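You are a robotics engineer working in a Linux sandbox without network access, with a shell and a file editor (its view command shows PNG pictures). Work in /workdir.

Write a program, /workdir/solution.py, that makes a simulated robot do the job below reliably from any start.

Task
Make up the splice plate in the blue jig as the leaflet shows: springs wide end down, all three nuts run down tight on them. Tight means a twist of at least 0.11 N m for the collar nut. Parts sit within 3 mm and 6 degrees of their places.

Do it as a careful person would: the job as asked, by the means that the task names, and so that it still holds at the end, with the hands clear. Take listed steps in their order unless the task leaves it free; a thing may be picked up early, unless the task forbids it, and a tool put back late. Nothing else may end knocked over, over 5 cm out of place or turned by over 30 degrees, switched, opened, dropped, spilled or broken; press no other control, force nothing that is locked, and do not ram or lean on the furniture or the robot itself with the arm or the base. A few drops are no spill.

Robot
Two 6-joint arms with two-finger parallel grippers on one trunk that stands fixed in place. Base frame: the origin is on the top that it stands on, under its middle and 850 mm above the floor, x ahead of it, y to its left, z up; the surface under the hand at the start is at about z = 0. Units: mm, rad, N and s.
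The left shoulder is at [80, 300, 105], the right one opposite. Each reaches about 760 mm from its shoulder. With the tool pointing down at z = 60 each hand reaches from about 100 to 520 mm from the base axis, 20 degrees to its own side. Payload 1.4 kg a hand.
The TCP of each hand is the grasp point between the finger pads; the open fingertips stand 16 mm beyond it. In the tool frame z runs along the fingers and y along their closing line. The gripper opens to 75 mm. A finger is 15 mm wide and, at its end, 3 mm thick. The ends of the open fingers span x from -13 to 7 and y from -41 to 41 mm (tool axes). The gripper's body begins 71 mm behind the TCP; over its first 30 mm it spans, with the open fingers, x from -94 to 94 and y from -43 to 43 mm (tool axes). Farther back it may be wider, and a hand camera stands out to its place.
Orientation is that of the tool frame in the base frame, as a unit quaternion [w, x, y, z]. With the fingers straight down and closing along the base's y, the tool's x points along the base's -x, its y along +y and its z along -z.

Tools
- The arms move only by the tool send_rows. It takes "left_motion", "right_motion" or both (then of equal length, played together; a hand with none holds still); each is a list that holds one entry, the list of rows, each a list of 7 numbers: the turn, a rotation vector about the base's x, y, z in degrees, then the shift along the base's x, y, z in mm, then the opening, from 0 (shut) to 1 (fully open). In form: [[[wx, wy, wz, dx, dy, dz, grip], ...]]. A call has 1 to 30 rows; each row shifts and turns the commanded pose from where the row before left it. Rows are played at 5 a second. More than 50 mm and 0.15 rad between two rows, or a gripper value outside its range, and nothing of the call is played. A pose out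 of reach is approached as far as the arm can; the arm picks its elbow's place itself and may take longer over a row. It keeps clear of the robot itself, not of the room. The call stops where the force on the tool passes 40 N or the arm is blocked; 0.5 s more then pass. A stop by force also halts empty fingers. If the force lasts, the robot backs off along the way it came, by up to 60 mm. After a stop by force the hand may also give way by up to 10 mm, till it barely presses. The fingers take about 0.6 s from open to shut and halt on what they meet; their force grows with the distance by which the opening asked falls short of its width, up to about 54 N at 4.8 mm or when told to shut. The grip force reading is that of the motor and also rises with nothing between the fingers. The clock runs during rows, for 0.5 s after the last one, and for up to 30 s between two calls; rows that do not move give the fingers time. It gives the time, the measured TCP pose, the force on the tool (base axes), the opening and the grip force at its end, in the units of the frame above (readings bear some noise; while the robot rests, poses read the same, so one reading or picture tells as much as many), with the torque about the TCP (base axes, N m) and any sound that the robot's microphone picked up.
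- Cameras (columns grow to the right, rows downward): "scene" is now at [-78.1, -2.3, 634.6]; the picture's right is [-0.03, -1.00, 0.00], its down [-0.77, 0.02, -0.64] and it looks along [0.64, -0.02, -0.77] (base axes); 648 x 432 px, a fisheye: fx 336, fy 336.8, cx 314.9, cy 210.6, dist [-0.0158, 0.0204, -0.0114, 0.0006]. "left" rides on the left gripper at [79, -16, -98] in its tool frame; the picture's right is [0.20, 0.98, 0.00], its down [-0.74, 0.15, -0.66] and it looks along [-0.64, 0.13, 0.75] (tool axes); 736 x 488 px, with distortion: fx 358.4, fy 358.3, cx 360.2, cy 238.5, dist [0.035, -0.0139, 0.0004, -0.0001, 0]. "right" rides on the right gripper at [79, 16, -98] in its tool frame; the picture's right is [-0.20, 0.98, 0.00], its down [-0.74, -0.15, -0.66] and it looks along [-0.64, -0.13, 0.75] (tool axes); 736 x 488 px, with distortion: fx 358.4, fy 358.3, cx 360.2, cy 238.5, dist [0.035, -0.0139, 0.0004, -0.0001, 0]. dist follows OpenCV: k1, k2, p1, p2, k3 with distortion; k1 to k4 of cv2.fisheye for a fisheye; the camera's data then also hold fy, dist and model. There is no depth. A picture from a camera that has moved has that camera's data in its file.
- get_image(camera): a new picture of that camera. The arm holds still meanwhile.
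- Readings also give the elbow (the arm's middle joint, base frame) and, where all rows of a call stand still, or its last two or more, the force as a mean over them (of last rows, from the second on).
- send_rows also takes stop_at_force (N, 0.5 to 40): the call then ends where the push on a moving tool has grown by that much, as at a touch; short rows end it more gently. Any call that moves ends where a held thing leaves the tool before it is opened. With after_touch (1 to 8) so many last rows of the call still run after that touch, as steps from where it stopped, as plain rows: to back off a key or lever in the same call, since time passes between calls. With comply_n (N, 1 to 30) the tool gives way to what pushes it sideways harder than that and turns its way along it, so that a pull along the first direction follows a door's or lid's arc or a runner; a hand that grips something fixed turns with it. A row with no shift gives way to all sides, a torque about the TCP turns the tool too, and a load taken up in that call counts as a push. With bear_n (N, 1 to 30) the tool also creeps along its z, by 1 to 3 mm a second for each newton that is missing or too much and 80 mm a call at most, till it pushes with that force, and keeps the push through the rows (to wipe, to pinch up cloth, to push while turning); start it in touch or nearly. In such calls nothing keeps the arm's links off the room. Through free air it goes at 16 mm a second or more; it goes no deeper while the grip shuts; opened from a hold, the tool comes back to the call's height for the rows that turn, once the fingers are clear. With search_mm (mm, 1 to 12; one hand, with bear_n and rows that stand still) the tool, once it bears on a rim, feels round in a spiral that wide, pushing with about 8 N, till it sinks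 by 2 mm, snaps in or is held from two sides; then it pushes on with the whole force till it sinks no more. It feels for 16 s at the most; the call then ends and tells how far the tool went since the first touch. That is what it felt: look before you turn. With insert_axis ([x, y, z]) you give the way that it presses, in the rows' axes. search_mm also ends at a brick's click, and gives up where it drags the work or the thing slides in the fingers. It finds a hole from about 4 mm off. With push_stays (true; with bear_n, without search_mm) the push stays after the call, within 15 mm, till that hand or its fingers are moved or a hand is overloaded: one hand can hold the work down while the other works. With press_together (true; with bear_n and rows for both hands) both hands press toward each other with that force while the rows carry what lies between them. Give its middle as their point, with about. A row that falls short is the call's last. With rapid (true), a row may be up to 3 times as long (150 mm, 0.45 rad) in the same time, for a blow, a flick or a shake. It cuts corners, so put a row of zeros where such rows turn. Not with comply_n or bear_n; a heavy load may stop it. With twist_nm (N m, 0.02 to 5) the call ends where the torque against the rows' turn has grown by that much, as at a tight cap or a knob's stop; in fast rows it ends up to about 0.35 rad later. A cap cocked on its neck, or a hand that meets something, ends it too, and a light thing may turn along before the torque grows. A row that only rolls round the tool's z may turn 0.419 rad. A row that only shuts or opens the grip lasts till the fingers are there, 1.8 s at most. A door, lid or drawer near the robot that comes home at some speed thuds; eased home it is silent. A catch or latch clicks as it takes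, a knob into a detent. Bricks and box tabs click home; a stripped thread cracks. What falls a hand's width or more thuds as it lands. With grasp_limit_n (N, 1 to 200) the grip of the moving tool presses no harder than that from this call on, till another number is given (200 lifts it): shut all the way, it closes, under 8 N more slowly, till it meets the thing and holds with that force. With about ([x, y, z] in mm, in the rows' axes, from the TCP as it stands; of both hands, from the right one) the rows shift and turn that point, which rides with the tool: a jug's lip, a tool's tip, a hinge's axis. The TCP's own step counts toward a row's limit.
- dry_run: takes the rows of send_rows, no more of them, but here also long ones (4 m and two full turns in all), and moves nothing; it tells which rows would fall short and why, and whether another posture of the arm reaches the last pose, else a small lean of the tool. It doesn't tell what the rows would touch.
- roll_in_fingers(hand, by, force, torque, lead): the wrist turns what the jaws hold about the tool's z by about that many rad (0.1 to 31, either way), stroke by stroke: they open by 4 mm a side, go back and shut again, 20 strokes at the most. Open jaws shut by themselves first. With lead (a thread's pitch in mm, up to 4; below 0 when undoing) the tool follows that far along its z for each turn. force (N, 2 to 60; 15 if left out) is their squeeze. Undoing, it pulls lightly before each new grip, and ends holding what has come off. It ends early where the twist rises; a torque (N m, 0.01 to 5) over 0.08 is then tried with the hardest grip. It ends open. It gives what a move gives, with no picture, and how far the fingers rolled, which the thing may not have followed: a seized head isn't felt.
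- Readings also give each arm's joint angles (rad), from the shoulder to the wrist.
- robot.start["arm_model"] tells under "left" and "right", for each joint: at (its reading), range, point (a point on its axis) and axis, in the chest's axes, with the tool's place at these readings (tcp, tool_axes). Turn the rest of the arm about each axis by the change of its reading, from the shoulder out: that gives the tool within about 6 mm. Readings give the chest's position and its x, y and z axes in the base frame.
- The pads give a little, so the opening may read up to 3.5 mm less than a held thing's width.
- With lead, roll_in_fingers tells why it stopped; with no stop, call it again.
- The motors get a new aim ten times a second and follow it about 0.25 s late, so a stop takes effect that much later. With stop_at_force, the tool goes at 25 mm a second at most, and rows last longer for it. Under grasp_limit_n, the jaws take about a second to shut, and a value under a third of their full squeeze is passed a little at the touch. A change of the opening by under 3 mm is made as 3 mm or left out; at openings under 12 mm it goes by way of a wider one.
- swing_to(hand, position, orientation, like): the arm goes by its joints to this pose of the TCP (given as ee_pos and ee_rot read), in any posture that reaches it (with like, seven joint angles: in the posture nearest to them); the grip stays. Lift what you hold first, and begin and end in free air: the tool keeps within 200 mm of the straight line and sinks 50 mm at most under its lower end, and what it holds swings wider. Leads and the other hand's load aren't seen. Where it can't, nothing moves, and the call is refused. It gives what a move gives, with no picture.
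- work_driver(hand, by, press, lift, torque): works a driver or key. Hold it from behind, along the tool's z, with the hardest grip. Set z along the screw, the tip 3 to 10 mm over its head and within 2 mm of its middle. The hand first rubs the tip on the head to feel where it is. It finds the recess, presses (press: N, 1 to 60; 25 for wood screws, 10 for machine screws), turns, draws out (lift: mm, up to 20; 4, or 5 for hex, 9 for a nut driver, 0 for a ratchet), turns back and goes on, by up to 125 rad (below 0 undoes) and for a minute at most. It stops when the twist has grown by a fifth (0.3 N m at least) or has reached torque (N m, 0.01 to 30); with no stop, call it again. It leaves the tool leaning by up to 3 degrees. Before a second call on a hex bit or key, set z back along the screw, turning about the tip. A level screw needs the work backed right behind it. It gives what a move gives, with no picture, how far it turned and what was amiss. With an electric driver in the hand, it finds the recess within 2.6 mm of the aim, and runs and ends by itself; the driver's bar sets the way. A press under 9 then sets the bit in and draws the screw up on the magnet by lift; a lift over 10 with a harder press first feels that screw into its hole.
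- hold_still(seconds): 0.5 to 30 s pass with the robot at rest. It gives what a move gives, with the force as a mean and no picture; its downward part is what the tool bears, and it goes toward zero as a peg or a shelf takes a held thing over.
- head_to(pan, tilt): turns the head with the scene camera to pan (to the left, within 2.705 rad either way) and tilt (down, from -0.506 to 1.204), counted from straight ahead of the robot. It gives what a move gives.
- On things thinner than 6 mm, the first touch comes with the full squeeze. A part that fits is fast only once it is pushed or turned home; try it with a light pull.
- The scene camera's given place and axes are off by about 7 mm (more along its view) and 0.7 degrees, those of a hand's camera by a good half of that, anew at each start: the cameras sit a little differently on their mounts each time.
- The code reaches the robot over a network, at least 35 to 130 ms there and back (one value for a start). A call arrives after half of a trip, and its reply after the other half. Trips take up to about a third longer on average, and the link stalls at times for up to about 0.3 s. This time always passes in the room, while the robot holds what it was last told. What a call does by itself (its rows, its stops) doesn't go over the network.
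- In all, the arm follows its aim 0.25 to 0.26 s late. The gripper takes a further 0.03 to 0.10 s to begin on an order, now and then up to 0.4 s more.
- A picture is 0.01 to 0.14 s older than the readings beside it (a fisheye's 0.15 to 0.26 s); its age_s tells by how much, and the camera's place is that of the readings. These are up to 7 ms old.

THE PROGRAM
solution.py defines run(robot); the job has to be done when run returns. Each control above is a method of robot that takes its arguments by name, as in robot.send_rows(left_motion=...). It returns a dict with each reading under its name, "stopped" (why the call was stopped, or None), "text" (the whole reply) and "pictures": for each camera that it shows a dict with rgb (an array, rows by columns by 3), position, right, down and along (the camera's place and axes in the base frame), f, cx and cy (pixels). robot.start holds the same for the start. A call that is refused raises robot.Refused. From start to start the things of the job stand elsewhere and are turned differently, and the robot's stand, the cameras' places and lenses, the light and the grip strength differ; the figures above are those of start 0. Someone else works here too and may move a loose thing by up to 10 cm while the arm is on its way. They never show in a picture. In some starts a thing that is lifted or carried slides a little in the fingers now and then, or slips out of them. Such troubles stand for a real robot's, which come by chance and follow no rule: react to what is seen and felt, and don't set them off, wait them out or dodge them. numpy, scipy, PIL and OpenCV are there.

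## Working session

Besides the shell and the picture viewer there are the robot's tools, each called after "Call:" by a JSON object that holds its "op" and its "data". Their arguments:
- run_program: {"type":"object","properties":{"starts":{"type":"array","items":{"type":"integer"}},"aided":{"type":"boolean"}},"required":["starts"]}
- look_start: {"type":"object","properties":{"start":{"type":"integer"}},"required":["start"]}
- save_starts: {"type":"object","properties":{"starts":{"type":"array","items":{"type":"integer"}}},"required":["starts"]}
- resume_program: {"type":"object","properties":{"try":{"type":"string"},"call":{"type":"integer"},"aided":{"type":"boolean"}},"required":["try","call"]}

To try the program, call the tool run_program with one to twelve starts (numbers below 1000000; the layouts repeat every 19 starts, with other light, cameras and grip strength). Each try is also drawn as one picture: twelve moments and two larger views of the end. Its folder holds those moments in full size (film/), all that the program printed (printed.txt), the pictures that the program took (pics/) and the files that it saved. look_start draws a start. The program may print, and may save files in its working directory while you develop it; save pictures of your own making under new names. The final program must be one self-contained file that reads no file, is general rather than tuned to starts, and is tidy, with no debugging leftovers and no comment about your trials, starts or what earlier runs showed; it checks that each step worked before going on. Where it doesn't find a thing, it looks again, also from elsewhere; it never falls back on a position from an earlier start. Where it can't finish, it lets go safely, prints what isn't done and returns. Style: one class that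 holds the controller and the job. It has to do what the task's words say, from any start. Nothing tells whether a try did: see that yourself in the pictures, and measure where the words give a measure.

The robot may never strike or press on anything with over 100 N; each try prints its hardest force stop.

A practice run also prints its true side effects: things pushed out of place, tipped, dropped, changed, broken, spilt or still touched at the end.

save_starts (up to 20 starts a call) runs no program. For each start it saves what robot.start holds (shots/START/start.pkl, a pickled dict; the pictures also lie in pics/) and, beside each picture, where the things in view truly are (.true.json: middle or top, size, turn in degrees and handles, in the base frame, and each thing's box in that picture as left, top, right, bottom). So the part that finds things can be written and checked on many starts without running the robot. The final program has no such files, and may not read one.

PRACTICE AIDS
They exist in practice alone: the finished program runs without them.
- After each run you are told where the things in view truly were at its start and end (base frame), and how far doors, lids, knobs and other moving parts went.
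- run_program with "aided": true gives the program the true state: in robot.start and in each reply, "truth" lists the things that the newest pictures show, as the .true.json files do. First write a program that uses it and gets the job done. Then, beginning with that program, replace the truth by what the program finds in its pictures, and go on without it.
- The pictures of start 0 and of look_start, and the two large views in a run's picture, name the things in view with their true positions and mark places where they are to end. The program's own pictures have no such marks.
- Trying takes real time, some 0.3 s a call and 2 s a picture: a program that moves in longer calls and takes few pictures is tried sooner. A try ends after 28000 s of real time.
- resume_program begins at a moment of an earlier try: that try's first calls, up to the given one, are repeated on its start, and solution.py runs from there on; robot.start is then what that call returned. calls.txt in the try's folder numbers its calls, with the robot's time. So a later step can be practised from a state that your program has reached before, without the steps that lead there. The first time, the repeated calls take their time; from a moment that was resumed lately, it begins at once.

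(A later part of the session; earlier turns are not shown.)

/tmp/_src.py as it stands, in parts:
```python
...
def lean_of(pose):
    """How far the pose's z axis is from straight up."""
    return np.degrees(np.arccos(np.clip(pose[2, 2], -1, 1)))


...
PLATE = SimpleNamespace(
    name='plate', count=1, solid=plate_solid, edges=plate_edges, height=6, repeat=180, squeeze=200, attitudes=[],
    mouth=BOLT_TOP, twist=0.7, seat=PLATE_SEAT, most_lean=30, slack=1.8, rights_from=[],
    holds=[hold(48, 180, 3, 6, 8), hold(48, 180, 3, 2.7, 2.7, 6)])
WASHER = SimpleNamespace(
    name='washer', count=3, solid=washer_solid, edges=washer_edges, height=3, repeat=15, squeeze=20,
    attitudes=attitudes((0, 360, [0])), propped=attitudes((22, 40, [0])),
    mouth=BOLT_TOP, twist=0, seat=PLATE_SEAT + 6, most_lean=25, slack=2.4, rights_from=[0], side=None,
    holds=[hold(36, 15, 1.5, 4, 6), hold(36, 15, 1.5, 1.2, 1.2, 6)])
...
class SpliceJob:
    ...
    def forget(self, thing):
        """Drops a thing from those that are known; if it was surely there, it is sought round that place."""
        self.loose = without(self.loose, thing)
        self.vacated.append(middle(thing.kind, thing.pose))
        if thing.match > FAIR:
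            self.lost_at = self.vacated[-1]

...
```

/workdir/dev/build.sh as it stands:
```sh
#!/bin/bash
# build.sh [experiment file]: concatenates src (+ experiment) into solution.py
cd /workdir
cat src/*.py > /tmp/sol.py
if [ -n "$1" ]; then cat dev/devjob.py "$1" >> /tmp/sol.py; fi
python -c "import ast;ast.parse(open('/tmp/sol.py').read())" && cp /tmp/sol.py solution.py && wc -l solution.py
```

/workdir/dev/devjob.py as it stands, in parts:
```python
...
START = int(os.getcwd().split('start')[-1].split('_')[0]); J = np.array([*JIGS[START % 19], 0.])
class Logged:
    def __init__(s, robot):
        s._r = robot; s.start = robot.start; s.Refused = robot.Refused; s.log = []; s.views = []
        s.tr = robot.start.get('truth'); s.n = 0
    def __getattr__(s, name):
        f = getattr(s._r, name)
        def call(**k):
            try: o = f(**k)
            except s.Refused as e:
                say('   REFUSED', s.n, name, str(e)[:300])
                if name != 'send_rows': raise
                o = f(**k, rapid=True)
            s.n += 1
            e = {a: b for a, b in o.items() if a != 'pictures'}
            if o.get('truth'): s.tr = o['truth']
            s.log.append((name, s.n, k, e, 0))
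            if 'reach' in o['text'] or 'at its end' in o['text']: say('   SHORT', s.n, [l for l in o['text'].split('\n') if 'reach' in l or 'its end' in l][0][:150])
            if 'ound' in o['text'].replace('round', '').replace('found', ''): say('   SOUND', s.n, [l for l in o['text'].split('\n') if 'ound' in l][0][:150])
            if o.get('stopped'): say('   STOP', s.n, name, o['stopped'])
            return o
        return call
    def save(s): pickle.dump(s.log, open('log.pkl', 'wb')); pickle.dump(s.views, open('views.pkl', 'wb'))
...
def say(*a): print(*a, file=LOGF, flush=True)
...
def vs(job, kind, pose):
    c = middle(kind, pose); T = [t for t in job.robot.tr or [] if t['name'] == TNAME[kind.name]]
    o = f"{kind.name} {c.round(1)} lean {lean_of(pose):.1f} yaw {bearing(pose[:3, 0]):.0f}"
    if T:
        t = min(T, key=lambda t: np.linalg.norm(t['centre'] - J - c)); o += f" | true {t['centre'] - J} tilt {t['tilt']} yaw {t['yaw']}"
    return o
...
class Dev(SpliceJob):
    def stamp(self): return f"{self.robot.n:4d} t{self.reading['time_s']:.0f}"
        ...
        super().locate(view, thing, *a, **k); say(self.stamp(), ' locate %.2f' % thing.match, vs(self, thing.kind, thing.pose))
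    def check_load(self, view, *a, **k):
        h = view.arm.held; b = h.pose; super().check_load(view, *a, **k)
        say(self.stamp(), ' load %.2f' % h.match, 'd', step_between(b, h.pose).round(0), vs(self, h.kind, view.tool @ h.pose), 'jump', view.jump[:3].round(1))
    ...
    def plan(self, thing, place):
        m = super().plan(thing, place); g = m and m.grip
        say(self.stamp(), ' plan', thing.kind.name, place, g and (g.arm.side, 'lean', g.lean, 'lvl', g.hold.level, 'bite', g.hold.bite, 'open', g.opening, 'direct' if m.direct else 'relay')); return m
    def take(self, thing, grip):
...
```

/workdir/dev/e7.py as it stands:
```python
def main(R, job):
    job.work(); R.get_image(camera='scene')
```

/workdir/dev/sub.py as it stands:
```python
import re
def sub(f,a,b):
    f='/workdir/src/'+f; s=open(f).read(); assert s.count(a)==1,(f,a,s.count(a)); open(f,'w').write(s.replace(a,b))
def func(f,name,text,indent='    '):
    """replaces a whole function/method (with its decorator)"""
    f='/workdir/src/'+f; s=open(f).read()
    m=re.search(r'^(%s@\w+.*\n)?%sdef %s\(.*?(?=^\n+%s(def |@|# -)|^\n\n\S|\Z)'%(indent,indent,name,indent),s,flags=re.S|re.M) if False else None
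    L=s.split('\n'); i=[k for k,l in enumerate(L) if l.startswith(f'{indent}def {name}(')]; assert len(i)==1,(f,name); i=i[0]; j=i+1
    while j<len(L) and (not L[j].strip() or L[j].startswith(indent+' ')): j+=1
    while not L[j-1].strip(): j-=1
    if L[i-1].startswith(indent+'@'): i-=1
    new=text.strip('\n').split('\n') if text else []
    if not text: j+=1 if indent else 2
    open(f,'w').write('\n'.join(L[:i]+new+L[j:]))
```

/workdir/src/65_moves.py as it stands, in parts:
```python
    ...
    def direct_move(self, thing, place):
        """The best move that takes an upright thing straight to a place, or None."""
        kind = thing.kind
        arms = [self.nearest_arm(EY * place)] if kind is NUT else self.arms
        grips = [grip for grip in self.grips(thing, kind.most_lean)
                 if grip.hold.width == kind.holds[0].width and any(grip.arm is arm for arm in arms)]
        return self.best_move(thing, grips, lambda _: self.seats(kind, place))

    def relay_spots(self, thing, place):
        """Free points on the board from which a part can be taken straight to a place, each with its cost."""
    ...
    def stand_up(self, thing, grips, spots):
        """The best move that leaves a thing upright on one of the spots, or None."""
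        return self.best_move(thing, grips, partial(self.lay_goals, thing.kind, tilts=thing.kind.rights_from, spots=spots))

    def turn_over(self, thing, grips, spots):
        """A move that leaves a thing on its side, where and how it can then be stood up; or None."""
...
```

```bash
cd /workdir/dev; export OMP_NUM_THREADS=1 OPENBLAS_NUM_THREADS=1; cat > /tmp/ed.py <<'EOF'
import sys; sys.path.insert(0,'/workdir/dev')
from sub import sub, func
func('65_moves.py','plan','''
    def plan(self, thing, place):
        """The next move for a loose thing: into the jig if it can, else to where it lies better; or None."""
        kind = thing.kind
        move = (lean_of(thing.pose) < 8 or kind in (PLATE, WASHER)) and self.direct_move(thing, place)
        if move:
            move.direct = True
        if move or kind is PLATE:
            return move
        spots = self.relay_spots(thing, place)
        # Where there is no grip with room to spare, the fingers may feel their way until they touch.
        for give in (0.0, 2.0, 4.5, 7.0):
            grips = self.grips(thing, give=give)
            move = self.stand_up(thing, grips, spots) or (kind.side and self.turn_over(thing, grips, spots))
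            if move:
                return move
        return None
''')
EOF
python /tmp/ed.py && time python mc.py "[13,18,19,21,27,37,40,42,44,48,49,51,62,71,76]" all; (python plantest.py 0 1 2 3 4 5 6 7 8 > /tmp/p1.txt &  python plantest.py 9 10 11 12 13 14 15 16 17 18 > /tmp/p2.txt; wait); cat /tmp/p1.txt /tmp/p2.txt | sed 's/\[[-0-9 ]*\]//g' | cut -c1-260
```

```text
none 0 of 15 relays [ 0  3 12]
13 L17 k1 mid [80. 10. 19.] lean 89 to -89 own 0.0: l65/27(63)>(190,244 t90) l55/41(2)>(190,270 t0) l0/27(0) 3s
18 L16 k1 mid [ 44. -36.  32.] lean 125 to -60 own 0.8: r125/41(52)>(29,-206 t90) l-55/41(0)>(30,-180 t0) l0/27(0) 4s
19 L11 k1 mid [ 78. -38.  18.] lean 89 to -68 own 0.0: r-85/27(65)>(-1,-198 t90) l-45/27(0)>(-20,-180 t0) l0/27(0) 5s
21 L5 k2 mid [ 24. -77.  35.] lean 92 to -58 own 0.0: l-95/41(33)>(48,-198 t90) l-50/41(1)>(-66,-300 t0) l0/27(0) 3s
27 L0 k2 mid [ -24. -150.   24.] lean 80 to 26 own 0.0: r95/27(18)>(-92,-180 t90) r60/41(0)>(-66,-180 t0) l0/27(0) 3s
37 L3 k1 mid [ 25. -61.  32.] lean 89 to 163 own 0.0: r-45/41(31)>(-66,-180 t0) l0/27(0) 2s
40 L10 k2 mid [ 38. -44.  31.] lean 119 to -69 own 0.0: r-100/27(83)>(-1,-198 t90) r60/41(7)>(-66,-180 t0) l0/27(0) 5s
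42 L1 k2 mid [-16. -47.  35.] lean 98 to 161 own 0.0: l-95/41(19)>(216,270 t90) l-45/27(0)>(190,270 t0) l0/27(0) 3s
44 L12 k0 mid [-40.  80.  25.] lean 113 to -101 own 0.0: l70/27(93)>(6,-180 t90) r60/41(5)>(30,-180 t0) l0/27(0) 6s
48 L2 k1 mid [12.  5. 43.] lean 92 to 160 own 1.0: r45/41(18)>(-66,-60 t0) l0/27(0) 1s
49 L0 k1 mid [ 14. -11.  41.] lean 95 to 135 own 1.0: r90/41(15)>(-92,-180 t90) r60/41(2)>(-66,-180 t0) l0/27(0) 3s
51 L7 k2 mid [ -26. -136.   33.] lean 101 to -10 own 1.0: r90/27(28)>(-92,-180 t90) r60/41(1)>(-66,-180 t0) r0/27(0) 3s
62 L8 k1 mid [52. 41. 24.] lean 113 to 14 own 0.0: r135/41(32)>(-66,-206 t90) l-55/41(0)>(30,-180 t0) l0/27(0) 4s
71 L18 k0 mid [  4. 141.  29.] lean 128 to 139 own 0.0: l-110/41(25)>(-92,-180 t90) r55/41(2)>(-66,-180 t0) l0/27(0) 3s
76 L10 k2 mid [ -31. -100.   37.] lean 104 to -102 own 0.0: r-55/41(28)>(-66,-90 t0) l0/27(0) 1s
0  | B l0 l0 l0 | P l0 | W l-10 r0 r0 | S l25 r0 r0 | N l0 r0>(-20,-180 t0)l0 r0>(-20,-180 t0)l0 3s
1  | B l-50>(190,330 t0)l0 l-35>(190,300 t0)l0 l0 | P l0 | W l-10 r0 r0 | S l0 r0 r-35>(-66,-180 t0)l0 | N l0 r0>(-20,-180 t0)l0 r0>(-20,-180 t0)l0 8s
2  | B l0 l35>(190,270 t0)l0 l0 | P l0 | W r0 r0 r0 | S l0 r0 r-40>(-66,-390 t0)r0 | N l0 r0>(-66,-90 t0)l0 6s
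3  | B l0 l0 | P l0 | W l-10 r0 r0 | S l25 r0 r0 | N r0>(-20,-180 t0)l0 r0>(-20,-180 t0)l0 r0>(-20,-180 t0)l0 4s
4  | B l0 l0 l0 | P l0 | W r-10 r0 r0 | S r-10 r0 r0 | N l0 r0>(-66,-180 t0)l0 r0 2s
5  | B l30>(30,-180 t0)l0 l50>(30,-180 t0)l0 l0 | P l25 | W l0 l0 l0 | S l0 l0 l0 | N l0 l0 l20>(-66,-300 t0)l0 3s
6  | B l0 l-35>(190,270 t0)l0 | P l0 | W l0 l-10 r0 | S l10 r-10 r0 | N l0 r0>(-20,-180 t0)l0 r10>(30,-180 t0)l0 4s
7  | B l0 l0 l45>(-66,30 t0)r0 | P l0 | W r20 r0 r0 | S r20 r0 r0 | N l0 r0>(-66,-150 t0)l0 r0 5s
8  | B l0 l0 l0 | P l0 | W l-5 r0 r0 | S l20 r0 r0 | N r0>(30,-180 t0)l0 r0>(30,-180 t0)l0 r30>(30,-180 t0)l0 4s
9  | B l0 l0 l0 | P l0 | W l0 r20 r0 | S l-15 r20 r0 | N l0 r0>(-20,-180 t0)l0 r-5>(-20,-180 t0)l0 3s
10  | B l0 l0 l0 | P l0 | W l-10 r0 r0 | S r40>(-20,-180 t0)l0 r0 r0 | N r0>(-20,-180 t0)l0 r10>(-20,-180 t0)l0 r-10>(-20,-180 t0)l0 7s
11  | B l-50>(-66,300 t0)l0 l0 l0 | P l0 | W l0 r20 r0 | S l-15 r20 r0 | N r20>(-20,-180 t0)l0 r0>(-20,-180 t0)l0 r145>(25,-175 t110)r-75>(-23,-177 t40)l0 8s
12  | B l0 l0 l0 | P l0 | W l-5 r0 r0 | S l25 r0 r0 | N r-10>(-20,-180 t0)l0 r0>(30,-180 t0)l0 r0>(30,-180 t0)l0 4s
13  | B l55>(190,360 t0)l0 l0 | P l0 | W r0 r0 r0 | S r0 r0 r0 | N r-15>(-66,-120 t0)l0 r0>(-66,-120 t0)l0 r0 4s
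14  | B l0 l0 l0 | P l0 | W l0 l0 r0 | S l0 l0 r0 | N l0 r0>(-20,-180 t0)l0 r0>(-20,-180 t0)l0 3s
15  | B l0 l0 l0 | P l0 | W r-10 r0 r0 | S r-10 r0 r0 | N l0 r0>(-66,-180 t0)l0 2s
16  | B l0 l0 l-40>(190,270 t0)l0 | P l0 | W l0 r20 r0 | S l-25 r20 r-35>(-20,-180 t0)l0 | N l0 r0>(-20,-180 t0)l0 r0>(-20,-180 t0)l0 9s
17  | B l0 l0 | P l0 | W l-10 r0 r0 | S l0 r0 r0 | N r5>(-20,-180 t0)l0 r0>(-20,-180 t0)l0 r0>(-20,-180 t0)l0 3s
18  | B l45>(-66,-180 t0)l0 l0 l0 | P l0 | W l0 l0 r0 | S l10 l-10 r-40>(-64,-297 t15)l0 | N l0 r0>(-66,-210 t0)l0 r140>(25,-175 t110)r-75>(-62,-182 t40)l0 12s
real	0m25.162s
user	0m48.893s
sys	0m0.092s
```

```bash
cd /workdir/dev; python - <<'EOF'
s=open('devjob.py').read()
s=s.replace("class Logged:","class Cap(Exception): pass\nCAP = 2500\nclass Logged:")
s=s.replace("            s.n += 1\n","            s.n += 1\n            if o.get('time_s', 0) > CAP: raise Cap()\n")
s=s.replace("    def check_load(self, view, *a, **k):","    def forget(self, thing): say(self.stamp(), ' FORGET %.2f' % thing.match, vs(self, thing.kind, thing.pose)); super().forget(thing)\n    def check_load(self, view, *a, **k):")
s=s.replace("'open', g.opening, 'direct'","'open', g.opening, 'give', g.give, 'direct'")
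open('devjob.py','w').write(s)
EOF
./build.sh dev/e7.py; cp -r /workdir/src /workdir/dev/src_015
```

```text
2139 solution.py
```

Call:
{"op": "run_program", "data": {"starts": [57,58,59,60,62,64,65,68,70,73,74,75], "aided": true}}

```text
start 57: the program ran to its end; ended at 1318 s after 901 calls; force stops 0; side effects: none; picture: runs/015_start57/film.png
truly, at the start (base frame, mm): splice plate middle [280.0, 393.0, 27.0], turned -90.0 degrees; bare bolt middle [224.0, 330.0, 38.0], turned 135.0 degrees; dished washer middle [280.0, -155.0, 23.0], turned -90.0 degrees; cone spring middle [344.0, -168.0, 23.0], turned -151.0 degrees; dished washer middle [280.0, -220.0, 23.0], turned -90.0 degrees; cone spring middle [369.0, -224.0, 23.0], turned 128.0 degrees; bare bolt middle [210.0, 212.0, 38.0], turned 118.0 degrees; dished washer middle [280.0, -285.0, 23.0], turned -90.0 degrees; cone spring middle [350.0, -285.0, 23.0], turned -90.0 degrees; collar nut middle [315.0, -95.0, 19.0], turned 154.0 degrees; collar nut middle [420.0, -220.0, 19.0], turned -90.0 degrees; collar nut middle [232.0, -313.0, 19.0], turned 175.0 degrees; bolt jig middle [280.0, 100.0, 24.0], turned -90.0 degrees; green kit board middle [375.0, 100.0, 12.0], turned -90.0 degrees; leaflet middle [473.0, 100.0, 145.0], turned -90.0 degrees; short bracket middle [470.0, -580.0, 6.0], turned -20.0 degrees
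truly, at the end (base frame, mm): splice plate middle [280.0, 100.0, 40.0], turned 90.0 degrees; bare bolt middle [280.0, 100.0, 52.0], turned 88.0 degrees; dished washer middle [280.0, 200.0, 44.0], turned 51.0 degrees; cone spring middle [282.0, 200.0, 57.0], turned -91.0 degrees; bare bolt middle [280.0, 200.0, 52.0], turned 88.0 degrees; dished washer middle [280.0, 102.0, 44.0], turned -152.0 degrees; cone spring middle [280.0, 102.0, 57.0], turned 173.0 degrees; bare bolt middle [280.0, 0.0, 52.0], turned 88.0 degrees; dished washer middle [280.0, 1.0, 44.0], turned -62.0 degrees; cone spring middle [280.0, 1.0, 57.0], turned -140.0 degrees; collar nut middle [280.0, 200.0, 74.0], turned -56.0 degrees; collar nut middle [280.0, 100.0, 74.0], turned 101.0 degrees; collar nut middle [280.0, 0.0, 74.0], turned -142.0 degrees; ring spanner middle [246.0, -553.0, 4.0], turned -78.0 degrees; marker pen middle [330.0, -540.0, 9.0], turned -65.0 degrees; short bracket middle [470.0, -580.0, 6.0], turned -20.0 degrees
truly, parts that move: flange nut turns from 0 (shut) to 3703 (open) degrees: -0 at the start, -0 to -0 on the way, -0 at the end; flange nut turns from 0 (shut) to 3703 (open) degrees: -0 at the start, -0 to -0 on the way, -0 at the end; sprung washer slides from 0 (shut) to 18 (open) mm: -0 at the start, -0 to -0 on the way, -0 at the end; flange nut turns from 0 (shut) to 3703 (open) degrees: 0 at the start, 0 to 0 on the way, 0 at the end
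The splice plate is made up and its three nuts are tight.

start 58: the program ran to its end; ended at 1444 s after 1002 calls; force stops 0; side effects: none; picture: runs/015_start58/film.png
truly, at the start (base frame, mm): splice plate middle [280.0, 393.0, 27.0], turned -90.0 degrees; bare bolt middle [468.0, 552.0, 6.0], turned -67.0 degrees; dished washer middle [280.0, -155.0, 23.0], turned -90.0 degrees; cone spring middle [181.0, -119.0, 23.0], turned -15.0 degrees; bare bolt middle [457.0, 360.0, 38.0], turned 21.0 degrees; dished washer middle [280.0, -220.0, 23.0], turned -90.0 degrees; cone spring middle [471.0, -175.0, 23.0], turned -115.0 degrees; bare bolt middle [351.0, 60.0, 38.0], turned -85.0 degrees; dished washer middle [280.0, -285.0, 23.0], turned -90.0 degrees; cone spring middle [395.0, -339.0, 17.0], turned 67.0 degrees; collar nut middle [303.0, -100.0, 19.0], turned 51.0 degrees; collar nut middle [490.0, -252.0, 19.0], turned 103.0 degrees; collar nut middle [473.0, -341.0, 7.0], turned 61.0 degrees; bolt jig middle [280.0, 100.0, 24.0], turned -90.0 degrees; green kit board middle [375.0, 100.0, 12.0], turned -90.0 degrees; leaflet middle [473.0, 100.0, 145.0], turned -90.0 degrees
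truly, at the end (base frame, mm): splice plate middle [280.0, 96.0, 40.0], turned 90.0 degrees; dished washer middle [281.0, 197.0, 44.0], turned 56.0 degrees; bare bolt middle [280.0, 100.0, 52.0], turned 88.0 degrees; dished washer middle [282.0, 99.0, 44.0], turned 58.0 degrees; cone spring middle [281.0, 99.0, 57.0], turned -144.0 degrees; dished washer middle [282.0, 0.0, 44.0], turned 0.0 degrees; cone spring middle [282.0, 0.0, 57.0], turned 12.0 degrees; collar nut middle [280.0, 200.0, 74.0], turned -83.0 degrees; collar nut middle [280.0, 100.0, 74.0], turned 97.0 degrees; collar nut middle [280.0, 0.0, 74.0], turned 42.0 degrees; ring spanner middle [246.0, -553.0, 4.0], turned -78.0 degrees; marker pen middle [330.0, -540.0, 9.0], turned -65.0 degrees; flange nut middle [248.0, 676.0, 33.0], turned to -0.0 degrees (shut 0.0, open 3703.0); hammer bolt middle [253.0, 684.0, 23.0], turned -29.0 degrees; short bracket middle [470.0, -580.0, 6.0], turned -20.0 degrees; hammer bolt middle [243.0, 718.0, 23.0], turned 92.0 degrees
truly, parts that move: flange nut turns from 0 (shut) to 3703 (open) degrees: -0 at the start, -0 to -0 on the way, -0 at the end; flange nut turns from 0 (shut) to 3703 (open) degrees: -0 at the start, -0 to -0 on the way, -0 at the end; flange nut turns from 0 (shut) to 3703 (open) degrees: 0 at the start, 0 to 0 on the way, -0 at the end; sprung washer slides from 0 (shut) to 18 (open) mm: -0 at the start, -0 to 8 on the way, -0 at the end; flange nut turns from 0 (shut) to 3703 (open) degrees: 0 at the start, 0 to 0 on the way, 0 at the end; flange nut turns from 0 (shut) to 2051 (open) degrees: 0 at the start, 0 to 0 on the way, 0 at the end
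The splice plate is made up and its three nuts are tight.

start 59: the program ran to its end; ended at 1493 s after 943 calls; force stops 0; side effects: none; picture: runs/015_start59/film.png
truly, at the start (base frame, mm): splice plate middle [280.0, 293.0, 27.0], turned -90.0 degrees; bare bolt middle [469.0, 313.0, 38.0], turned 123.0 degrees; dished washer middle [280.0, -255.0, 23.0], turned -90.0 degrees; cone spring middle [190.0, -5.0, 23.0], turned -144.0 degrees; bare bolt middle [505.0, 266.0, 38.0], turned -145.0 degrees; dished washer middle [280.0, -320.0, 23.0], turned -90.0 degrees; cone spring middle [350.0, -320.0, 23.0], turned -90.0 degrees; bare bolt middle [222.0, 162.0, 38.0], turned 77.0 degrees; dished washer middle [280.0, -385.0, 23.0], turned -90.0 degrees; cone spring middle [388.0, -435.0, 18.0], turned 71.0 degrees; collar nut middle [212.0, -121.0, 19.0], turned 11.0 degrees; collar nut middle [420.0, -320.0, 19.0], turned -90.0 degrees; slotted rail middle [645.0, 392.0, 50.0], turned -89.0 degrees; slotted rail middle [650.0, -191.0, 50.0], turned -90.0 degrees; sprung washer middle [649.0, 152.0, 111.0], slid to 8.0 (shut 0.0, open 18.0); hammer bolt middle [649.0, 152.0, 115.0], turned -89.0 degrees
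truly, at the end (base frame, mm): splice plate middle [280.0, -1.0, 40.0], turned 90.0 degrees; dished washer middle [281.0, 97.0, 44.0], turned -165.0 degrees; cone spring middle [279.0, 99.0, 57.0], turned -114.0 degrees; bare bolt middle [280.0, 0.0, 52.0], turned 88.0 degrees; dished washer middle [281.0, -1.0, 44.0], turned -13.0 degrees; cone spring middle [281.0, -2.0, 57.0], turned 17.0 degrees; dished washer middle [279.0, -100.0, 44.0], turned -45.0 degrees; cone spring middle [280.0, -99.0, 57.0], turned 147.0 degrees; collar nut middle [280.0, 100.0, 74.0], turned -83.0 degrees; collar nut middle [280.0, 0.0, 74.0], turned 161.0 degrees; collar nut middle [280.0, -100.0, 74.0], turned 160.0 degrees; ring spanner middle [246.0, -653.0, 4.0], turned -78.0 degrees; marker pen middle [330.0, -640.0, 9.0], turned -65.0 degrees; short bracket middle [470.0, -680.0, 6.0], turned -20.0 degrees; bolt jig middle [280.0, 0.0, 24.0], turned -90.0 degrees
truly, parts that move: sprung washer slides from 0 (shut) to 18 (open) mm: 8 at the start, -0 to 8 on the way, -0 at the end; flange nut turns from 0 (shut) to 3703 (open) degrees: -0 at the start, -0 to -0 on the way, 0 at the end; flange nut turns from 0 (shut) to 3703 (open) degrees: -0 at the start, -0 to -0 on the way, -0 at the end; flange nut turns from 0 (shut) to 3703 (open) degrees: -0 at the start, -0 to -0 on the way, -0 at the end; flange nut turns from 0 (shut) to 3703 (open) degrees: 0 at the start, 0 to 0 on the way, 0 at the end; flange nut turns from 0 (shut) to 3703 (open) degrees: 0 at the start, 0 to 0 on the way, 0 at the end; flange nut turns from 0 (shut) to 2051 (open) degrees: 0 at the start, 0 to 0 on the way, 0 at the end
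The splice plate is made up and its three nuts are tight.

start 60: the program ran to its end; ended at 1357 s after 963 calls; force stops 0; side effects: none; picture: runs/015_start60/film.png
truly, at the start (base frame, mm): splice plate middle [280.0, 393.0, 27.0], turned -90.0 degrees; dished washer middle [280.0, -155.0, 23.0], turned -90.0 degrees; cone spring middle [342.0, -147.0, 23.0], turned -95.0 degrees; bare bolt middle [461.0, 408.0, 38.0], turned 69.0 degrees; dished washer middle [280.0, -220.0, 23.0], turned -90.0 degrees; cone spring middle [350.0, -220.0, 23.0], turned -90.0 degrees; bare bolt middle [402.0, 543.0, 26.0], turned 59.0 degrees; dished washer middle [280.0, -285.0, 23.0], turned -90.0 degrees; cone spring middle [485.0, -238.0, 23.0], turned -94.0 degrees; collar nut middle [320.0, -65.0, 19.0], turned -23.0 degrees; collar nut middle [405.0, -233.0, 19.0], turned 146.0 degrees; collar nut middle [420.0, -285.0, 19.0], turned -90.0 degrees; bolt jig middle [280.0, 100.0, 24.0], turned -90.0 degrees; green kit board middle [375.0, 100.0, 12.0], turned -90.0 degrees; leaflet middle [473.0, 100.0, 145.0], turned -90.0 degrees; short bracket middle [470.0, -580.0, 6.0], turned -20.0 degrees
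truly, at the end (base frame, mm): splice plate middle [280.0, 99.0, 40.0], turned 90.0 degrees; bare bolt middle [280.0, 99.0, 52.0], turned -92.0 degrees; dished washer middle [279.0, 199.0, 44.0], turned 60.0 degrees; cone spring middle [282.0, 200.0, 57.0], turned -27.0 degrees; dished washer middle [282.0, 101.0, 44.0], turned -121.0 degrees; cone spring middle [279.0, 100.0, 57.0], turned 88.0 degrees; bare bolt middle [280.0, 199.0, 52.0], turned 88.0 degrees; dished washer middle [282.0, -1.0, 44.0], turned -34.0 degrees; collar nut middle [280.0, 99.0, 74.0], turned 40.0 degrees; collar nut middle [280.0, 199.0, 74.0], turned -141.0 degrees; collar nut middle [280.0, 0.0, 74.0], turned -21.0 degrees; ring spanner middle [246.0, -553.0, 4.0], turned -78.0 degrees; marker pen middle [330.0, -540.0, 9.0], turned -65.0 degrees; short bracket middle [470.0, -580.0, 6.0], turned -20.0 degrees; bolt jig middle [280.0, 100.0, 24.0], turned -90.0 degrees; rail offcut middle [338.0, -765.0, 50.0], turned -180.0 degrees
truly, parts that move: flange nut turns from 0 (shut) to 1438 (open) degrees: 0 at the start, 0 to 0 on the way, 0 at the end; flange nut turns from 0 (shut) to 3703 (open) degrees: 0 at the start, 0 to 0 on the way, 0 at the end; sprung washer slides from 0 (shut) to 18 (open) mm: -0 at the start, -0 to -0 on the way, -0 at the end
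The splice plate is made up and its three nuts are tight.

start 62: the program ran to its end; ended at 1407 s after 924 calls; force stops 0; side effects: none; picture: runs/015_start62/film.png
truly, at the start (base frame, mm): splice plate middle [280.0, 793.0, 27.0], turned -90.0 degrees; bare bolt middle [441.0, 827.0, 38.0], turned -27.0 degrees; dished washer middle [280.0, 245.0, 23.0], turned -90.0 degrees; cone spring middle [344.0, 233.0, 23.0], turned -175.0 degrees; bare bolt middle [224.0, 701.0, 38.0], turned 150.0 degrees; dished washer middle [280.0, 180.0, 23.0], turned -90.0 degrees; cone spring middle [350.0, 180.0, 23.0], turned -90.0 degrees; bare bolt middle [223.0, 837.0, 38.0], turned -112.0 degrees; dished washer middle [280.0, 115.0, 23.0], turned -90.0 degrees; cone spring middle [360.0, 86.0, 23.0], turned -31.0 degrees; collar nut middle [235.0, 296.0, 19.0], turned -148.0 degrees; collar nut middle [420.0, 180.0, 19.0], turned -90.0 degrees; collar nut middle [216.0, 62.0, 7.0], turned 142.0 degrees; sprung washer middle [438.0, -365.0, 111.0], slid to 11.0 (shut 0.0, open 18.0); flange nut middle [338.0, -365.0, 126.0], turned to 0.0 degrees (shut 0.0, open 1438.0); sprung washer middle [338.0, -365.0, 111.0], slid to 11.0 (shut 0.0, open 18.0)
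truly, at the end (base frame, mm): splice plate middle [280.0, 501.0, 40.0], turned -90.0 degrees; bare bolt middle [280.0, 500.0, 52.0], turned -92.0 degrees; bare bolt middle [280.0, 400.0, 52.0], turned 88.0 degrees; dished washer middle [279.0, 500.0, 44.0], turned -61.0 degrees; cone spring middle [281.0, 501.0, 57.0], turned -25.0 degrees; dished washer middle [278.0, 400.0, 44.0], turned -91.0 degrees; cone spring middle [278.0, 399.0, 57.0], turned 13.0 degrees; collar nut middle [280.0, 500.0, 74.0], turned -141.0 degrees; collar nut middle [280.0, 400.0, 74.0], turned -142.0 degrees; flange nut middle [338.0, -365.0, 126.0], turned to 0.0 degrees (shut 0.0, open 1438.0); sprung washer middle [338.0, -365.0, 111.0], slid to 11.0 (shut 0.0, open 18.0); hammer bolt middle [338.0, -365.0, 112.0], turned -90.0 degrees; bolt jig middle [280.0, 500.0, 24.0], turned -90.0 degrees; rail offcut middle [338.0, -365.0, 50.0], turned -180.0 degrees; long bracket middle [388.0, -381.0, 66.0], turned -180.0 degrees; flange nut middle [438.0, -365.0, 126.0], turned to 0.0 degrees (shut 0.0, open 1438.0)
truly, parts that move: sprung washer slides from 0 (shut) to 18 (open) mm: 11 at the start, 11 to 11 on the way, 11 at the end; flange nut turns from 0 (shut) to 1438 (open) degrees: 0 at the start, 0 to 0 on the way, 0 at the end; flange nut turns from 0 (shut) to 1438 (open) degrees: 0 at the start, 0 to 0 on the way, 0 at the end; flange nut turns from 0 (shut) to 1438 (open) degrees: 0 at the start, 0 to 0 on the way, 0 at the end
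The splice plate is made up and its three nuts are tight.

start 64: the program ran to its end; ended at 1339 s after 862 calls; force stops 0; side effects: none; picture: runs/015_start64/film.png
truly, at the start (base frame, mm): splice plate middle [280.0, 343.0, 27.0], turned -90.0 degrees; bare bolt middle [435.0, 292.0, 38.0], turned -88.0 degrees; dished washer middle [280.0, -205.0, 23.0], turned -90.0 degrees; cone spring middle [337.0, -143.0, 23.0], turned 93.0 degrees; bare bolt middle [195.0, 385.0, 38.0], turned -173.0 degrees; dished washer middle [280.0, -270.0, 23.0], turned -90.0 degrees; cone spring middle [345.0, -255.0, 23.0], turned 76.0 degrees; bare bolt middle [200.0, 312.0, 38.0], turned -67.0 degrees; dished washer middle [280.0, -335.0, 23.0], turned -90.0 degrees; cone spring middle [372.0, -373.0, 23.0], turned -47.0 degrees; collar nut middle [209.0, -32.0, 19.0], turned -27.0 degrees; collar nut middle [395.0, -274.0, 19.0], turned 38.0 degrees; collar nut middle [432.0, -372.0, 19.0], turned -34.0 degrees; bolt jig middle [280.0, 50.0, 24.0], turned -90.0 degrees; green kit board middle [375.0, 50.0, 12.0], turned -90.0 degrees; leaflet middle [473.0, 50.0, 145.0], turned -90.0 degrees
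truly, at the end (base frame, mm): splice plate middle [280.0, 50.0, 40.0], turned 90.0 degrees; dished washer middle [281.0, 148.0, 44.0], turned -30.0 degrees; cone spring middle [279.0, 150.0, 57.0], turned 170.0 degrees; bare bolt middle [280.0, 150.0, 52.0], turned 88.0 degrees; dished washer middle [281.0, 50.0, 44.0], turned -105.0 degrees; cone spring middle [281.0, 48.0, 57.0], turned 16.0 degrees; bare bolt middle [280.0, 50.0, 52.0], turned 88.0 degrees; dished washer middle [281.0, -50.0, 44.0], turned -15.0 degrees; collar nut middle [280.0, 150.0, 74.0], turned -21.0 degrees; collar nut middle [280.0, 50.0, 74.0], turned 158.0 degrees; collar nut middle [280.0, -50.0, 74.0], turned -83.0 degrees; ring spanner middle [246.0, -603.0, 4.0], turned -78.0 degrees; marker pen middle [330.0, -590.0, 9.0], turned -65.0 degrees; short bracket middle [470.0, -630.0, 6.0], turned -20.0 degrees; bolt jig middle [280.0, 50.0, 24.0], turned -90.0 degrees; rail offcut middle [338.0, -815.0, 50.0], turned -180.0 degrees
truly, parts that move: sprung washer slides from 0 (shut) to 18 (open) mm: -0 at the start, -0 to 8 on the way, -0 at the end; flange nut turns from 0 (shut) to 3703 (open) degrees: -0 at the start, -0 to -0 on the way, -0 at the end; flange nut turns from 0 (shut) to 3703 (open) degrees: 0 at the start, 0 to 0 on the way, 0 at the end; flange nut turns from 0 (shut) to 3703 (open) degrees: -0 at the start, -0 to -0 on the way, -0 at the end; flange nut turns from 0 (shut) to 3703 (open) degrees: -0 at the start, -0 to -0 on the way, -0 at the end; flange nut turns from 0 (shut) to 3703 (open) degrees: 0 at the start, 0 to 0 on the way, 0 at the end; flange nut turns from 0 (shut) to 2051 (open) degrees: 0 at the start, 0 to 0 on the way, 0 at the end
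The splice plate is made up and its three nuts are tight.

start 65: the program ran to its end; ended at 1472 s after 943 calls; force stops 0; side effects: none; picture: runs/015_start65/film.png
truly, at the start (base frame, mm): splice plate middle [230.0, 393.0, 27.0], turned -90.0 degrees; bare bolt middle [425.0, 500.0, 38.0], turned -14.0 degrees; dished washer middle [230.0, -155.0, 23.0], turned -90.0 degrees; cone spring middle [300.0, -155.0, 23.0], turned -90.0 degrees; bare bolt middle [386.0, 386.0, 38.0], turned 116.0 degrees; dished washer middle [230.0, -220.0, 23.0], turned -90.0 degrees; cone spring middle [401.0, -218.0, 23.0], turned 52.0 degrees; bare bolt middle [393.0, 446.0, 38.0], turned -69.0 degrees; dished washer middle [230.0, -285.0, 23.0], turned -90.0 degrees; cone spring middle [429.0, -290.0, 23.0], turned 160.0 degrees; collar nut middle [347.0, -169.0, 19.0], turned 158.0 degrees; collar nut middle [348.0, -233.0, 19.0], turned -52.0 degrees; collar nut middle [368.0, -335.0, 13.0], turned 174.0 degrees; leaflet middle [423.0, 100.0, 145.0], turned -90.0 degrees; green kit board middle [325.0, 100.0, 12.0], turned -90.0 degrees; bolt jig middle [230.0, 100.0, 24.0], turned -90.0 degrees
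truly, at the end (base frame, mm): splice plate middle [229.0, 100.0, 40.0], turned 90.0 degrees; bare bolt middle [230.0, 200.0, 52.0], turned -92.0 degrees; dished washer middle [231.0, 201.0, 44.0], turned 60.0 degrees; cone spring middle [230.0, 200.0, 57.0], turned 55.0 degrees; dished washer middle [230.0, 101.0, 44.0], turned -110.0 degrees; cone spring middle [231.0, 99.0, 57.0], turned 36.0 degrees; bare bolt middle [230.0, 100.0, 52.0], turned -92.0 degrees; dished washer middle [231.0, 2.0, 44.0], turned -30.0 degrees; collar nut middle [230.0, 200.0, 74.0], turned -32.0 degrees; collar nut middle [230.0, 100.0, 74.0], turned 40.0 degrees; collar nut middle [230.0, 0.0, 74.0], turned -96.0 degrees; ring spanner middle [196.0, -553.0, 4.0], turned -78.0 degrees; marker pen middle [280.0, -540.0, 9.0], turned -65.0 degrees; short bracket middle [420.0, -580.0, 6.0], turned -20.0 degrees; bolt jig middle [230.0, 100.0, 24.0], turned -90.0 degrees; rail offcut middle [288.0, -765.0, 50.0], turned -180.0 degrees
truly, parts that move: flange nut turns from 0 (shut) to 3703 (open) degrees: -0 at the start, -0 to -0 on the way, 0 at the end; sprung washer slides from 0 (shut) to 18 (open) mm: -0 at the start, -0 to 8 on the way, 8 at the end; flange nut turns from 0 (shut) to 3703 (open) degrees: 0 at the start, 0 to 0 on the way, 0 at the end; flange nut turns from 0 (shut) to 3703 (open) degrees: -0 at the start, -0 to -0 on the way, -0 at the end
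The splice plate is made up and its three nuts are tight.

start 68: the program ran to its end; ended at 1615 s after 1061 calls; force stops 0; side effects: none; picture: runs/015_start68/film.png
truly, at the start (base frame, mm): splice plate middle [280.0, 443.0, 27.0], turned -90.0 degrees; bare bolt middle [211.0, 371.0, 38.0], turned -57.0 degrees; dished washer middle [280.0, -105.0, 23.0], turned -90.0 degrees; cone spring middle [350.0, -105.0, 23.0], turned -90.0 degrees; dished washer middle [280.0, -170.0, 23.0], turned -90.0 degrees; cone spring middle [350.0, -170.0, 23.0], turned -90.0 degrees; bare bolt middle [444.0, 628.0, 6.0], turned -3.0 degrees; dished washer middle [280.0, -235.0, 23.0], turned -90.0 degrees; cone spring middle [353.0, -254.0, 23.0], turned -25.0 degrees; collar nut middle [348.0, -51.0, 19.0], turned -71.0 degrees; collar nut middle [430.0, -169.0, 19.0], turned -113.0 degrees; collar nut middle [403.0, -310.0, 7.0], turned -155.0 degrees; bolt jig middle [280.0, 150.0, 24.0], turned -90.0 degrees; green kit board middle [375.0, 150.0, 12.0], turned -90.0 degrees; leaflet middle [473.0, 150.0, 145.0], turned -90.0 degrees; marker pen middle [330.0, -490.0, 9.0], turned -65.0 degrees
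truly, at the end (base frame, mm): splice plate middle [280.0, 150.0, 40.0], turned 90.0 degrees; bare bolt middle [280.0, 49.0, 52.0], turned -92.0 degrees; dished washer middle [282.0, 248.0, 44.0], turned 59.0 degrees; bare bolt middle [280.0, 149.0, 52.0], turned -92.0 degrees; dished washer middle [281.0, 148.0, 44.0], turned 0.0 degrees; cone spring middle [281.0, 148.0, 57.0], turned -51.0 degrees; dished washer middle [281.0, 50.0, 44.0], turned -17.0 degrees; cone spring middle [281.0, 52.0, 57.0], turned 74.0 degrees; collar nut middle [280.0, 249.0, 74.0], turned 159.0 degrees; collar nut middle [280.0, 149.0, 74.0], turned -23.0 degrees; collar nut middle [280.0, 49.0, 74.0], turned -22.0 degrees; ring spanner middle [246.0, -503.0, 4.0], turned -78.0 degrees; marker pen middle [330.0, -490.0, 9.0], turned -65.0 degrees; short bracket middle [470.0, -530.0, 6.0], turned -20.0 degrees; bolt jig middle [280.0, 150.0, 24.0], turned -90.0 degrees; rail offcut middle [338.0, -715.0, 50.0], turned -180.0 degrees
truly, parts that move: flange nut turns from 0 (shut) to 3703 (open) degrees: 0 at the start, 0 to 0 on the way, 0 at the end; sprung washer slides from 0 (shut) to 18 (open) mm: -0 at the start, -0 to -0 on the way, -0 at the end; flange nut turns from 0 (shut) to 1438 (open) degrees: 0 at the start, 0 to 0 on the way, 0 at the end; flange nut turns from 0 (shut) to 3703 (open) degrees: 0 at the start, 0 to 0 on the way, 0 at the end; flange nut turns from 0 (shut) to 3703 (open) degrees: -0 at the start, -0 to -0 on the way, -0 at the end
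The splice plate is made up and its three nuts are tight.

start 70: the program ran to its end; ended at 1305 s after 873 calls; force stops 0; side effects: none; picture: runs/015_start70/film.png
truly, at the start (base frame, mm): splice plate middle [230.0, 293.0, 27.0], turned -90.0 degrees; bare bolt middle [392.0, 466.0, 6.0], turned 5.0 degrees; dished washer middle [230.0, -255.0, 23.0], turned -90.0 degrees; cone spring middle [300.0, -255.0, 23.0], turned -90.0 degrees; dished washer middle [230.0, -320.0, 23.0], turned -90.0 degrees; cone spring middle [300.0, -320.0, 23.0], turned -90.0 degrees; bare bolt middle [442.0, 279.0, 38.0], turned -12.0 degrees; dished washer middle [230.0, -385.0, 23.0], turned -90.0 degrees; cone spring middle [300.0, -385.0, 23.0], turned -90.0 degrees; collar nut middle [347.0, -243.0, 19.0], turned -172.0 degrees; collar nut middle [407.0, -320.0, 19.0], turned -113.0 degrees; collar nut middle [384.0, -411.0, 19.0], turned -147.0 degrees; flange nut middle [597.0, 252.0, 129.0], turned to 0.0 degrees (shut 0.0, open 2051.0); sprung washer middle [597.0, 252.0, 111.0], slid to 8.0 (shut 0.0, open 18.0); hammer bolt middle [597.0, 252.0, 115.0], turned -89.0 degrees; slotted rail middle [595.0, 392.0, 50.0], turned -89.0 degrees
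truly, at the end (base frame, mm): splice plate middle [230.0, -1.0, 40.0], turned 90.0 degrees; bare bolt middle [230.0, 99.0, 52.0], turned 88.0 degrees; dished washer middle [232.0, 100.0, 44.0], turned -59.0 degrees; cone spring middle [231.0, 100.0, 57.0], turned -55.0 degrees; dished washer middle [230.0, -1.0, 44.0], turned -60.0 degrees; cone spring middle [231.0, -1.0, 57.0], turned 0.0 degrees; dished washer middle [229.0, -101.0, 44.0], turned -75.0 degrees; cone spring middle [229.0, -101.0, 57.0], turned -15.0 degrees; collar nut middle [230.0, 99.0, 74.0], turned 98.0 degrees; collar nut middle [230.0, 0.0, 74.0], turned -78.0 degrees; collar nut middle [230.0, -101.0, 74.0], turned -83.0 degrees; hammer bolt middle [213.0, 647.0, 15.0], turned 27.0 degrees; marker pen middle [280.0, -640.0, 9.0], turned -65.0 degrees; ring spanner middle [196.0, -653.0, 4.0], turned -78.0 degrees; short bracket middle [420.0, -680.0, 6.0], turned -20.0 degrees; slotted rail middle [595.0, 392.0, 50.0], turned -89.0 degrees
truly, parts that move: flange nut turns from 0 (shut) to 2051 (open) degrees: 0 at the start, 0 to 0 on the way, 0 at the end; sprung washer slides from 0 (shut) to 18 (open) mm: 8 at the start, -0 to 8 on the way, -0 at the end; flange nut turns from 0 (shut) to 3703 (open) degrees: 0 at the start, 0 to 0 on the way, 0 at the end; flange nut turns from 0 (shut) to 3703 (open) degrees: 0 at the start, 0 to 0 on the way, 0 at the end; flange nut turns from 0 (shut) to 3703 (open) degrees: -0 at the start, -0 to -0 on the way, -0 at the end; flange nut turns from 0 (shut) to 3703 (open) degrees: 0 at the start, 0 to 0 on the way, 0 at the end
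The splice plate is made up and its three nuts are tight.

start 73: the program ran to its end; ended at 1966 s after 1272 calls; force stops 0; side effects: none; picture: runs/015_start73/film.png
truly, at the start (base frame, mm): splice plate middle [280.0, 443.0, 27.0], turned -90.0 degrees; bare bolt middle [445.0, 401.0, 38.0], turned -2.0 degrees; dished washer middle [280.0, -105.0, 23.0], turned -90.0 degrees; cone spring middle [373.0, -99.0, 23.0], turned 87.0 degrees; bare bolt middle [222.0, 448.0, 38.0], turned -94.0 degrees; dished washer middle [280.0, -170.0, 23.0], turned -90.0 degrees; cone spring middle [350.0, -170.0, 23.0], turned -90.0 degrees; bare bolt middle [450.0, 499.0, 38.0], turned -50.0 degrees; dished washer middle [280.0, -235.0, 23.0], turned -90.0 degrees; cone spring middle [380.0, -289.0, 17.0], turned 177.0 degrees; collar nut middle [347.0, 114.0, 19.0], turned 155.0 degrees; collar nut middle [340.0, -222.0, 19.0], turned -20.0 degrees; collar nut middle [493.0, -284.0, 13.0], turned -150.0 degrees; bolt jig middle [280.0, 150.0, 24.0], turned -90.0 degrees; green kit board middle [375.0, 150.0, 12.0], turned -90.0 degrees; leaflet middle [473.0, 150.0, 145.0], turned -90.0 degrees
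truly, at the end (base frame, mm): splice plate middle [280.0, 149.0, 40.0], turned 90.0 degrees; bare bolt middle [280.0, 49.0, 52.0], turned -92.0 degrees; dished washer middle [282.0, 249.0, 44.0], turned 60.0 degrees; cone spring middle [278.0, 249.0, 57.0], turned -167.0 degrees; bare bolt middle [280.0, 149.0, 52.0], turned -92.0 degrees; dished washer middle [281.0, 151.0, 44.0], turned -16.0 degrees; cone spring middle [281.0, 149.0, 57.0], turned 42.0 degrees; bare bolt middle [280.0, 249.0, 52.0], turned -92.0 degrees; dished washer middle [282.0, 51.0, 44.0], turned 25.0 degrees; cone spring middle [281.0, 46.0, 57.0], turned -114.0 degrees; collar nut middle [280.0, 249.0, 74.0], turned -141.0 degrees; collar nut middle [280.0, 149.0, 74.0], turned 98.0 degrees; collar nut middle [280.0, 49.0, 74.0], turned 157.0 degrees; ring spanner middle [246.0, -503.0, 4.0], turned -78.0 degrees; marker pen middle [330.0, -490.0, 9.0], turned -65.0 degrees; bolt jig middle [280.0, 150.0, 24.0], turned -90.0 degrees
truly, parts that move: sprung washer slides from 0 (shut) to 18 (open) mm: -0 at the start, -0 to 8 on the way, 8 at the end; flange nut turns from 0 (shut) to 3703 (open) degrees: 0 at the start, 0 to 0 on the way, 0 at the end; flange nut turns from 0 (shut) to 3703 (open) degrees: -0 at the start, -0 to -0 on the way, -0 at the end; flange nut turns from 0 (shut) to 3703 (open) degrees: -0 at the start, -0 to -0 on the way, -0 at the end
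The splice plate is made up and its three nuts are tight.

start 74: the program ran to its end; ended at 2501 s after 1765 calls; force stops 1, the hardest at 40 N; side effects: sp nut2 is still touched; picture: runs/015_start74/film.png
truly, at the start (base frame, mm): splice plate middle [280.0, 393.0, 27.0], turned -90.0 degrees; bare bolt middle [181.0, 334.0, 38.0], turned 102.0 degrees; dished washer middle [280.0, -155.0, 23.0], turned -90.0 degrees; cone spring middle [214.0, -96.0, 23.0], turned 134.0 degrees; dished washer middle [280.0, -220.0, 23.0], turned -90.0 degrees; cone spring middle [349.0, -238.0, 23.0], turned -86.0 degrees; bare bolt middle [453.0, 512.0, 38.0], turned 128.0 degrees; dished washer middle [280.0, -285.0, 23.0], turned -90.0 degrees; cone spring middle [350.0, -285.0, 23.0], turned -90.0 degrees; collar nut middle [342.0, -93.0, 19.0], turned -166.0 degrees; collar nut middle [452.0, -218.0, 19.0], turned 23.0 degrees; collar nut middle [394.0, -314.0, 19.0], turned -101.0 degrees; bolt jig middle [280.0, 100.0, 24.0], turned -90.0 degrees; green kit board middle [375.0, 100.0, 12.0], turned -90.0 degrees; leaflet middle [473.0, 100.0, 145.0], turned -90.0 degrees; marker pen middle [330.0, -540.0, 9.0], turned -65.0 degrees
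truly, at the end (base frame, mm): splice plate middle [280.0, 99.0, 40.0], turned 90.0 degrees; bare bolt middle [280.0, 0.0, 52.0], turned 89.0 degrees; dished washer middle [279.0, 200.0, 44.0], turned 60.0 degrees; cone spring middle [279.0, 201.0, 57.0], turned -167.0 degrees; bare bolt middle [280.0, 100.0, 52.0], turned -92.0 degrees; dished washer middle [282.0, 98.0, 44.0], turned 151.0 degrees; cone spring middle [280.0, 99.0, 57.0], turned -52.0 degrees; bare bolt middle [280.0, 200.0, 52.0], turned 89.0 degrees; dished washer middle [282.0, 1.0, 44.0], turned -60.0 degrees; cone spring middle [280.0, 1.0, 57.0], turned -113.0 degrees; collar nut middle [280.0, 100.0, 74.0], turned 158.0 degrees; collar nut middle [280.0, 200.0, 74.0], turned 38.0 degrees; collar nut middle [280.0, 0.0, 75.0], turned -100.0 degrees; bolt jig middle [280.0, 100.0, 24.0], turned -90.0 degrees; green kit board middle [375.0, 100.0, 12.0], turned -90.0 degrees; leaflet middle [473.0, 100.0, 145.0], turned -90.0 degrees
truly, parts that move: flange nut turns from 0 (shut) to 3703 (open) degrees: -0 at the start, -0 to -0 on the way, -0 at the end; flange nut turns from 0 (shut) to 3703 (open) degrees: -0 at the start, -0 to -0 on the way, -0 at the end; flange nut turns from 0 (shut) to 3703 (open) degrees: 0 at the start, 0 to 0 on the way, 0 at the end; sprung washer slides from 0 (shut) to 18 (open) mm: -0 at the start, -0 to 8 on the way, -0 at the end; flange nut turns from 0 (shut) to 3703 (open) degrees: 0 at the start, 0 to 0 on the way, 0 at the end; flange nut turns from 0 (shut) to 3703 (open) degrees: 0 at the start, 0 to 0 on the way, 0 at the end; flange nut turns from 0 (shut) to 2051 (open) degrees: 0 at the start, 0 to 0 on the way, 0 at the end
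EXC Cap()

start 75: the program ran to its end; ended at 1537 s after 1105 calls; force stops 0; side effects: none; picture: runs/015_start75/film.png
truly, at the start (base frame, mm): splice plate middle [280.0, 493.0, 27.0], turned -90.0 degrees; bare bolt middle [424.0, 435.0, 38.0], turned 177.0 degrees; dished washer middle [280.0, -55.0, 23.0], turned -90.0 degrees; cone spring middle [363.0, -52.0, 23.0], turned -149.0 degrees; dished washer middle [280.0, -120.0, 23.0], turned -90.0 degrees; cone spring middle [353.0, -111.0, 23.0], turned 28.0 degrees; bare bolt middle [346.0, 159.0, 38.0], turned 46.0 degrees; dished washer middle [280.0, -185.0, 23.0], turned -90.0 degrees; cone spring middle [354.0, -238.0, 17.0], turned 97.0 degrees; collar nut middle [314.0, 27.0, 19.0], turned 127.0 degrees; collar nut middle [407.0, -131.0, 19.0], turned -73.0 degrees; collar nut middle [499.0, -260.0, 7.0], turned 86.0 degrees; bolt jig middle [280.0, 200.0, 24.0], turned -90.0 degrees; green kit board middle [375.0, 200.0, 12.0], turned -90.0 degrees; leaflet middle [473.0, 200.0, 145.0], turned -90.0 degrees; marker pen middle [330.0, -440.0, 9.0], turned -65.0 degrees
truly, at the end (base frame, mm): splice plate middle [280.0, 198.0, 40.0], turned 90.0 degrees; bare bolt middle [280.0, 299.0, 52.0], turned -92.0 degrees; dished washer middle [280.0, 297.0, 44.0], turned -57.0 degrees; cone spring middle [281.0, 298.0, 57.0], turned -80.0 degrees; bare bolt middle [280.0, 199.0, 52.0], turned -92.0 degrees; dished washer middle [280.0, 98.0, 44.0], turned 33.0 degrees; cone spring middle [281.0, 199.0, 57.0], turned 151.0 degrees; bare bolt middle [280.0, 99.0, 52.0], turned 88.0 degrees; dished washer middle [281.0, 200.0, 44.0], turned -85.0 degrees; cone spring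 middle [280.0, 99.0, 57.0], turned 96.0 degrees; collar nut middle [280.0, 299.0, 74.0], turned -144.0 degrees; collar nut middle [280.0, 199.0, 74.0], turned -83.0 degrees; collar nut middle [280.0, 99.0, 74.0], turned -21.0 degrees; ring spanner middle [246.0, -453.0, 4.0], turned -78.0 degrees; marker pen middle [330.0, -440.0, 9.0], turned -65.0 degrees; bolt jig middle [280.0, 200.0, 24.0], turned -90.0 degrees
truly, parts that move: flange nut turns from 0 (shut) to 1438 (open) degrees: 0 at the start, 0 to 0 on the way, 0 at the end; flange nut turns from 0 (shut) to 3703 (open) degrees: 0 at the start, 0 to 0 on the way, 0 at the end; sprung washer slides from 0 (shut) to 18 (open) mm: 8 at the start, 8 to 8 on the way, 8 at the end
The splice plate is made up and its three nuts are tight.
```

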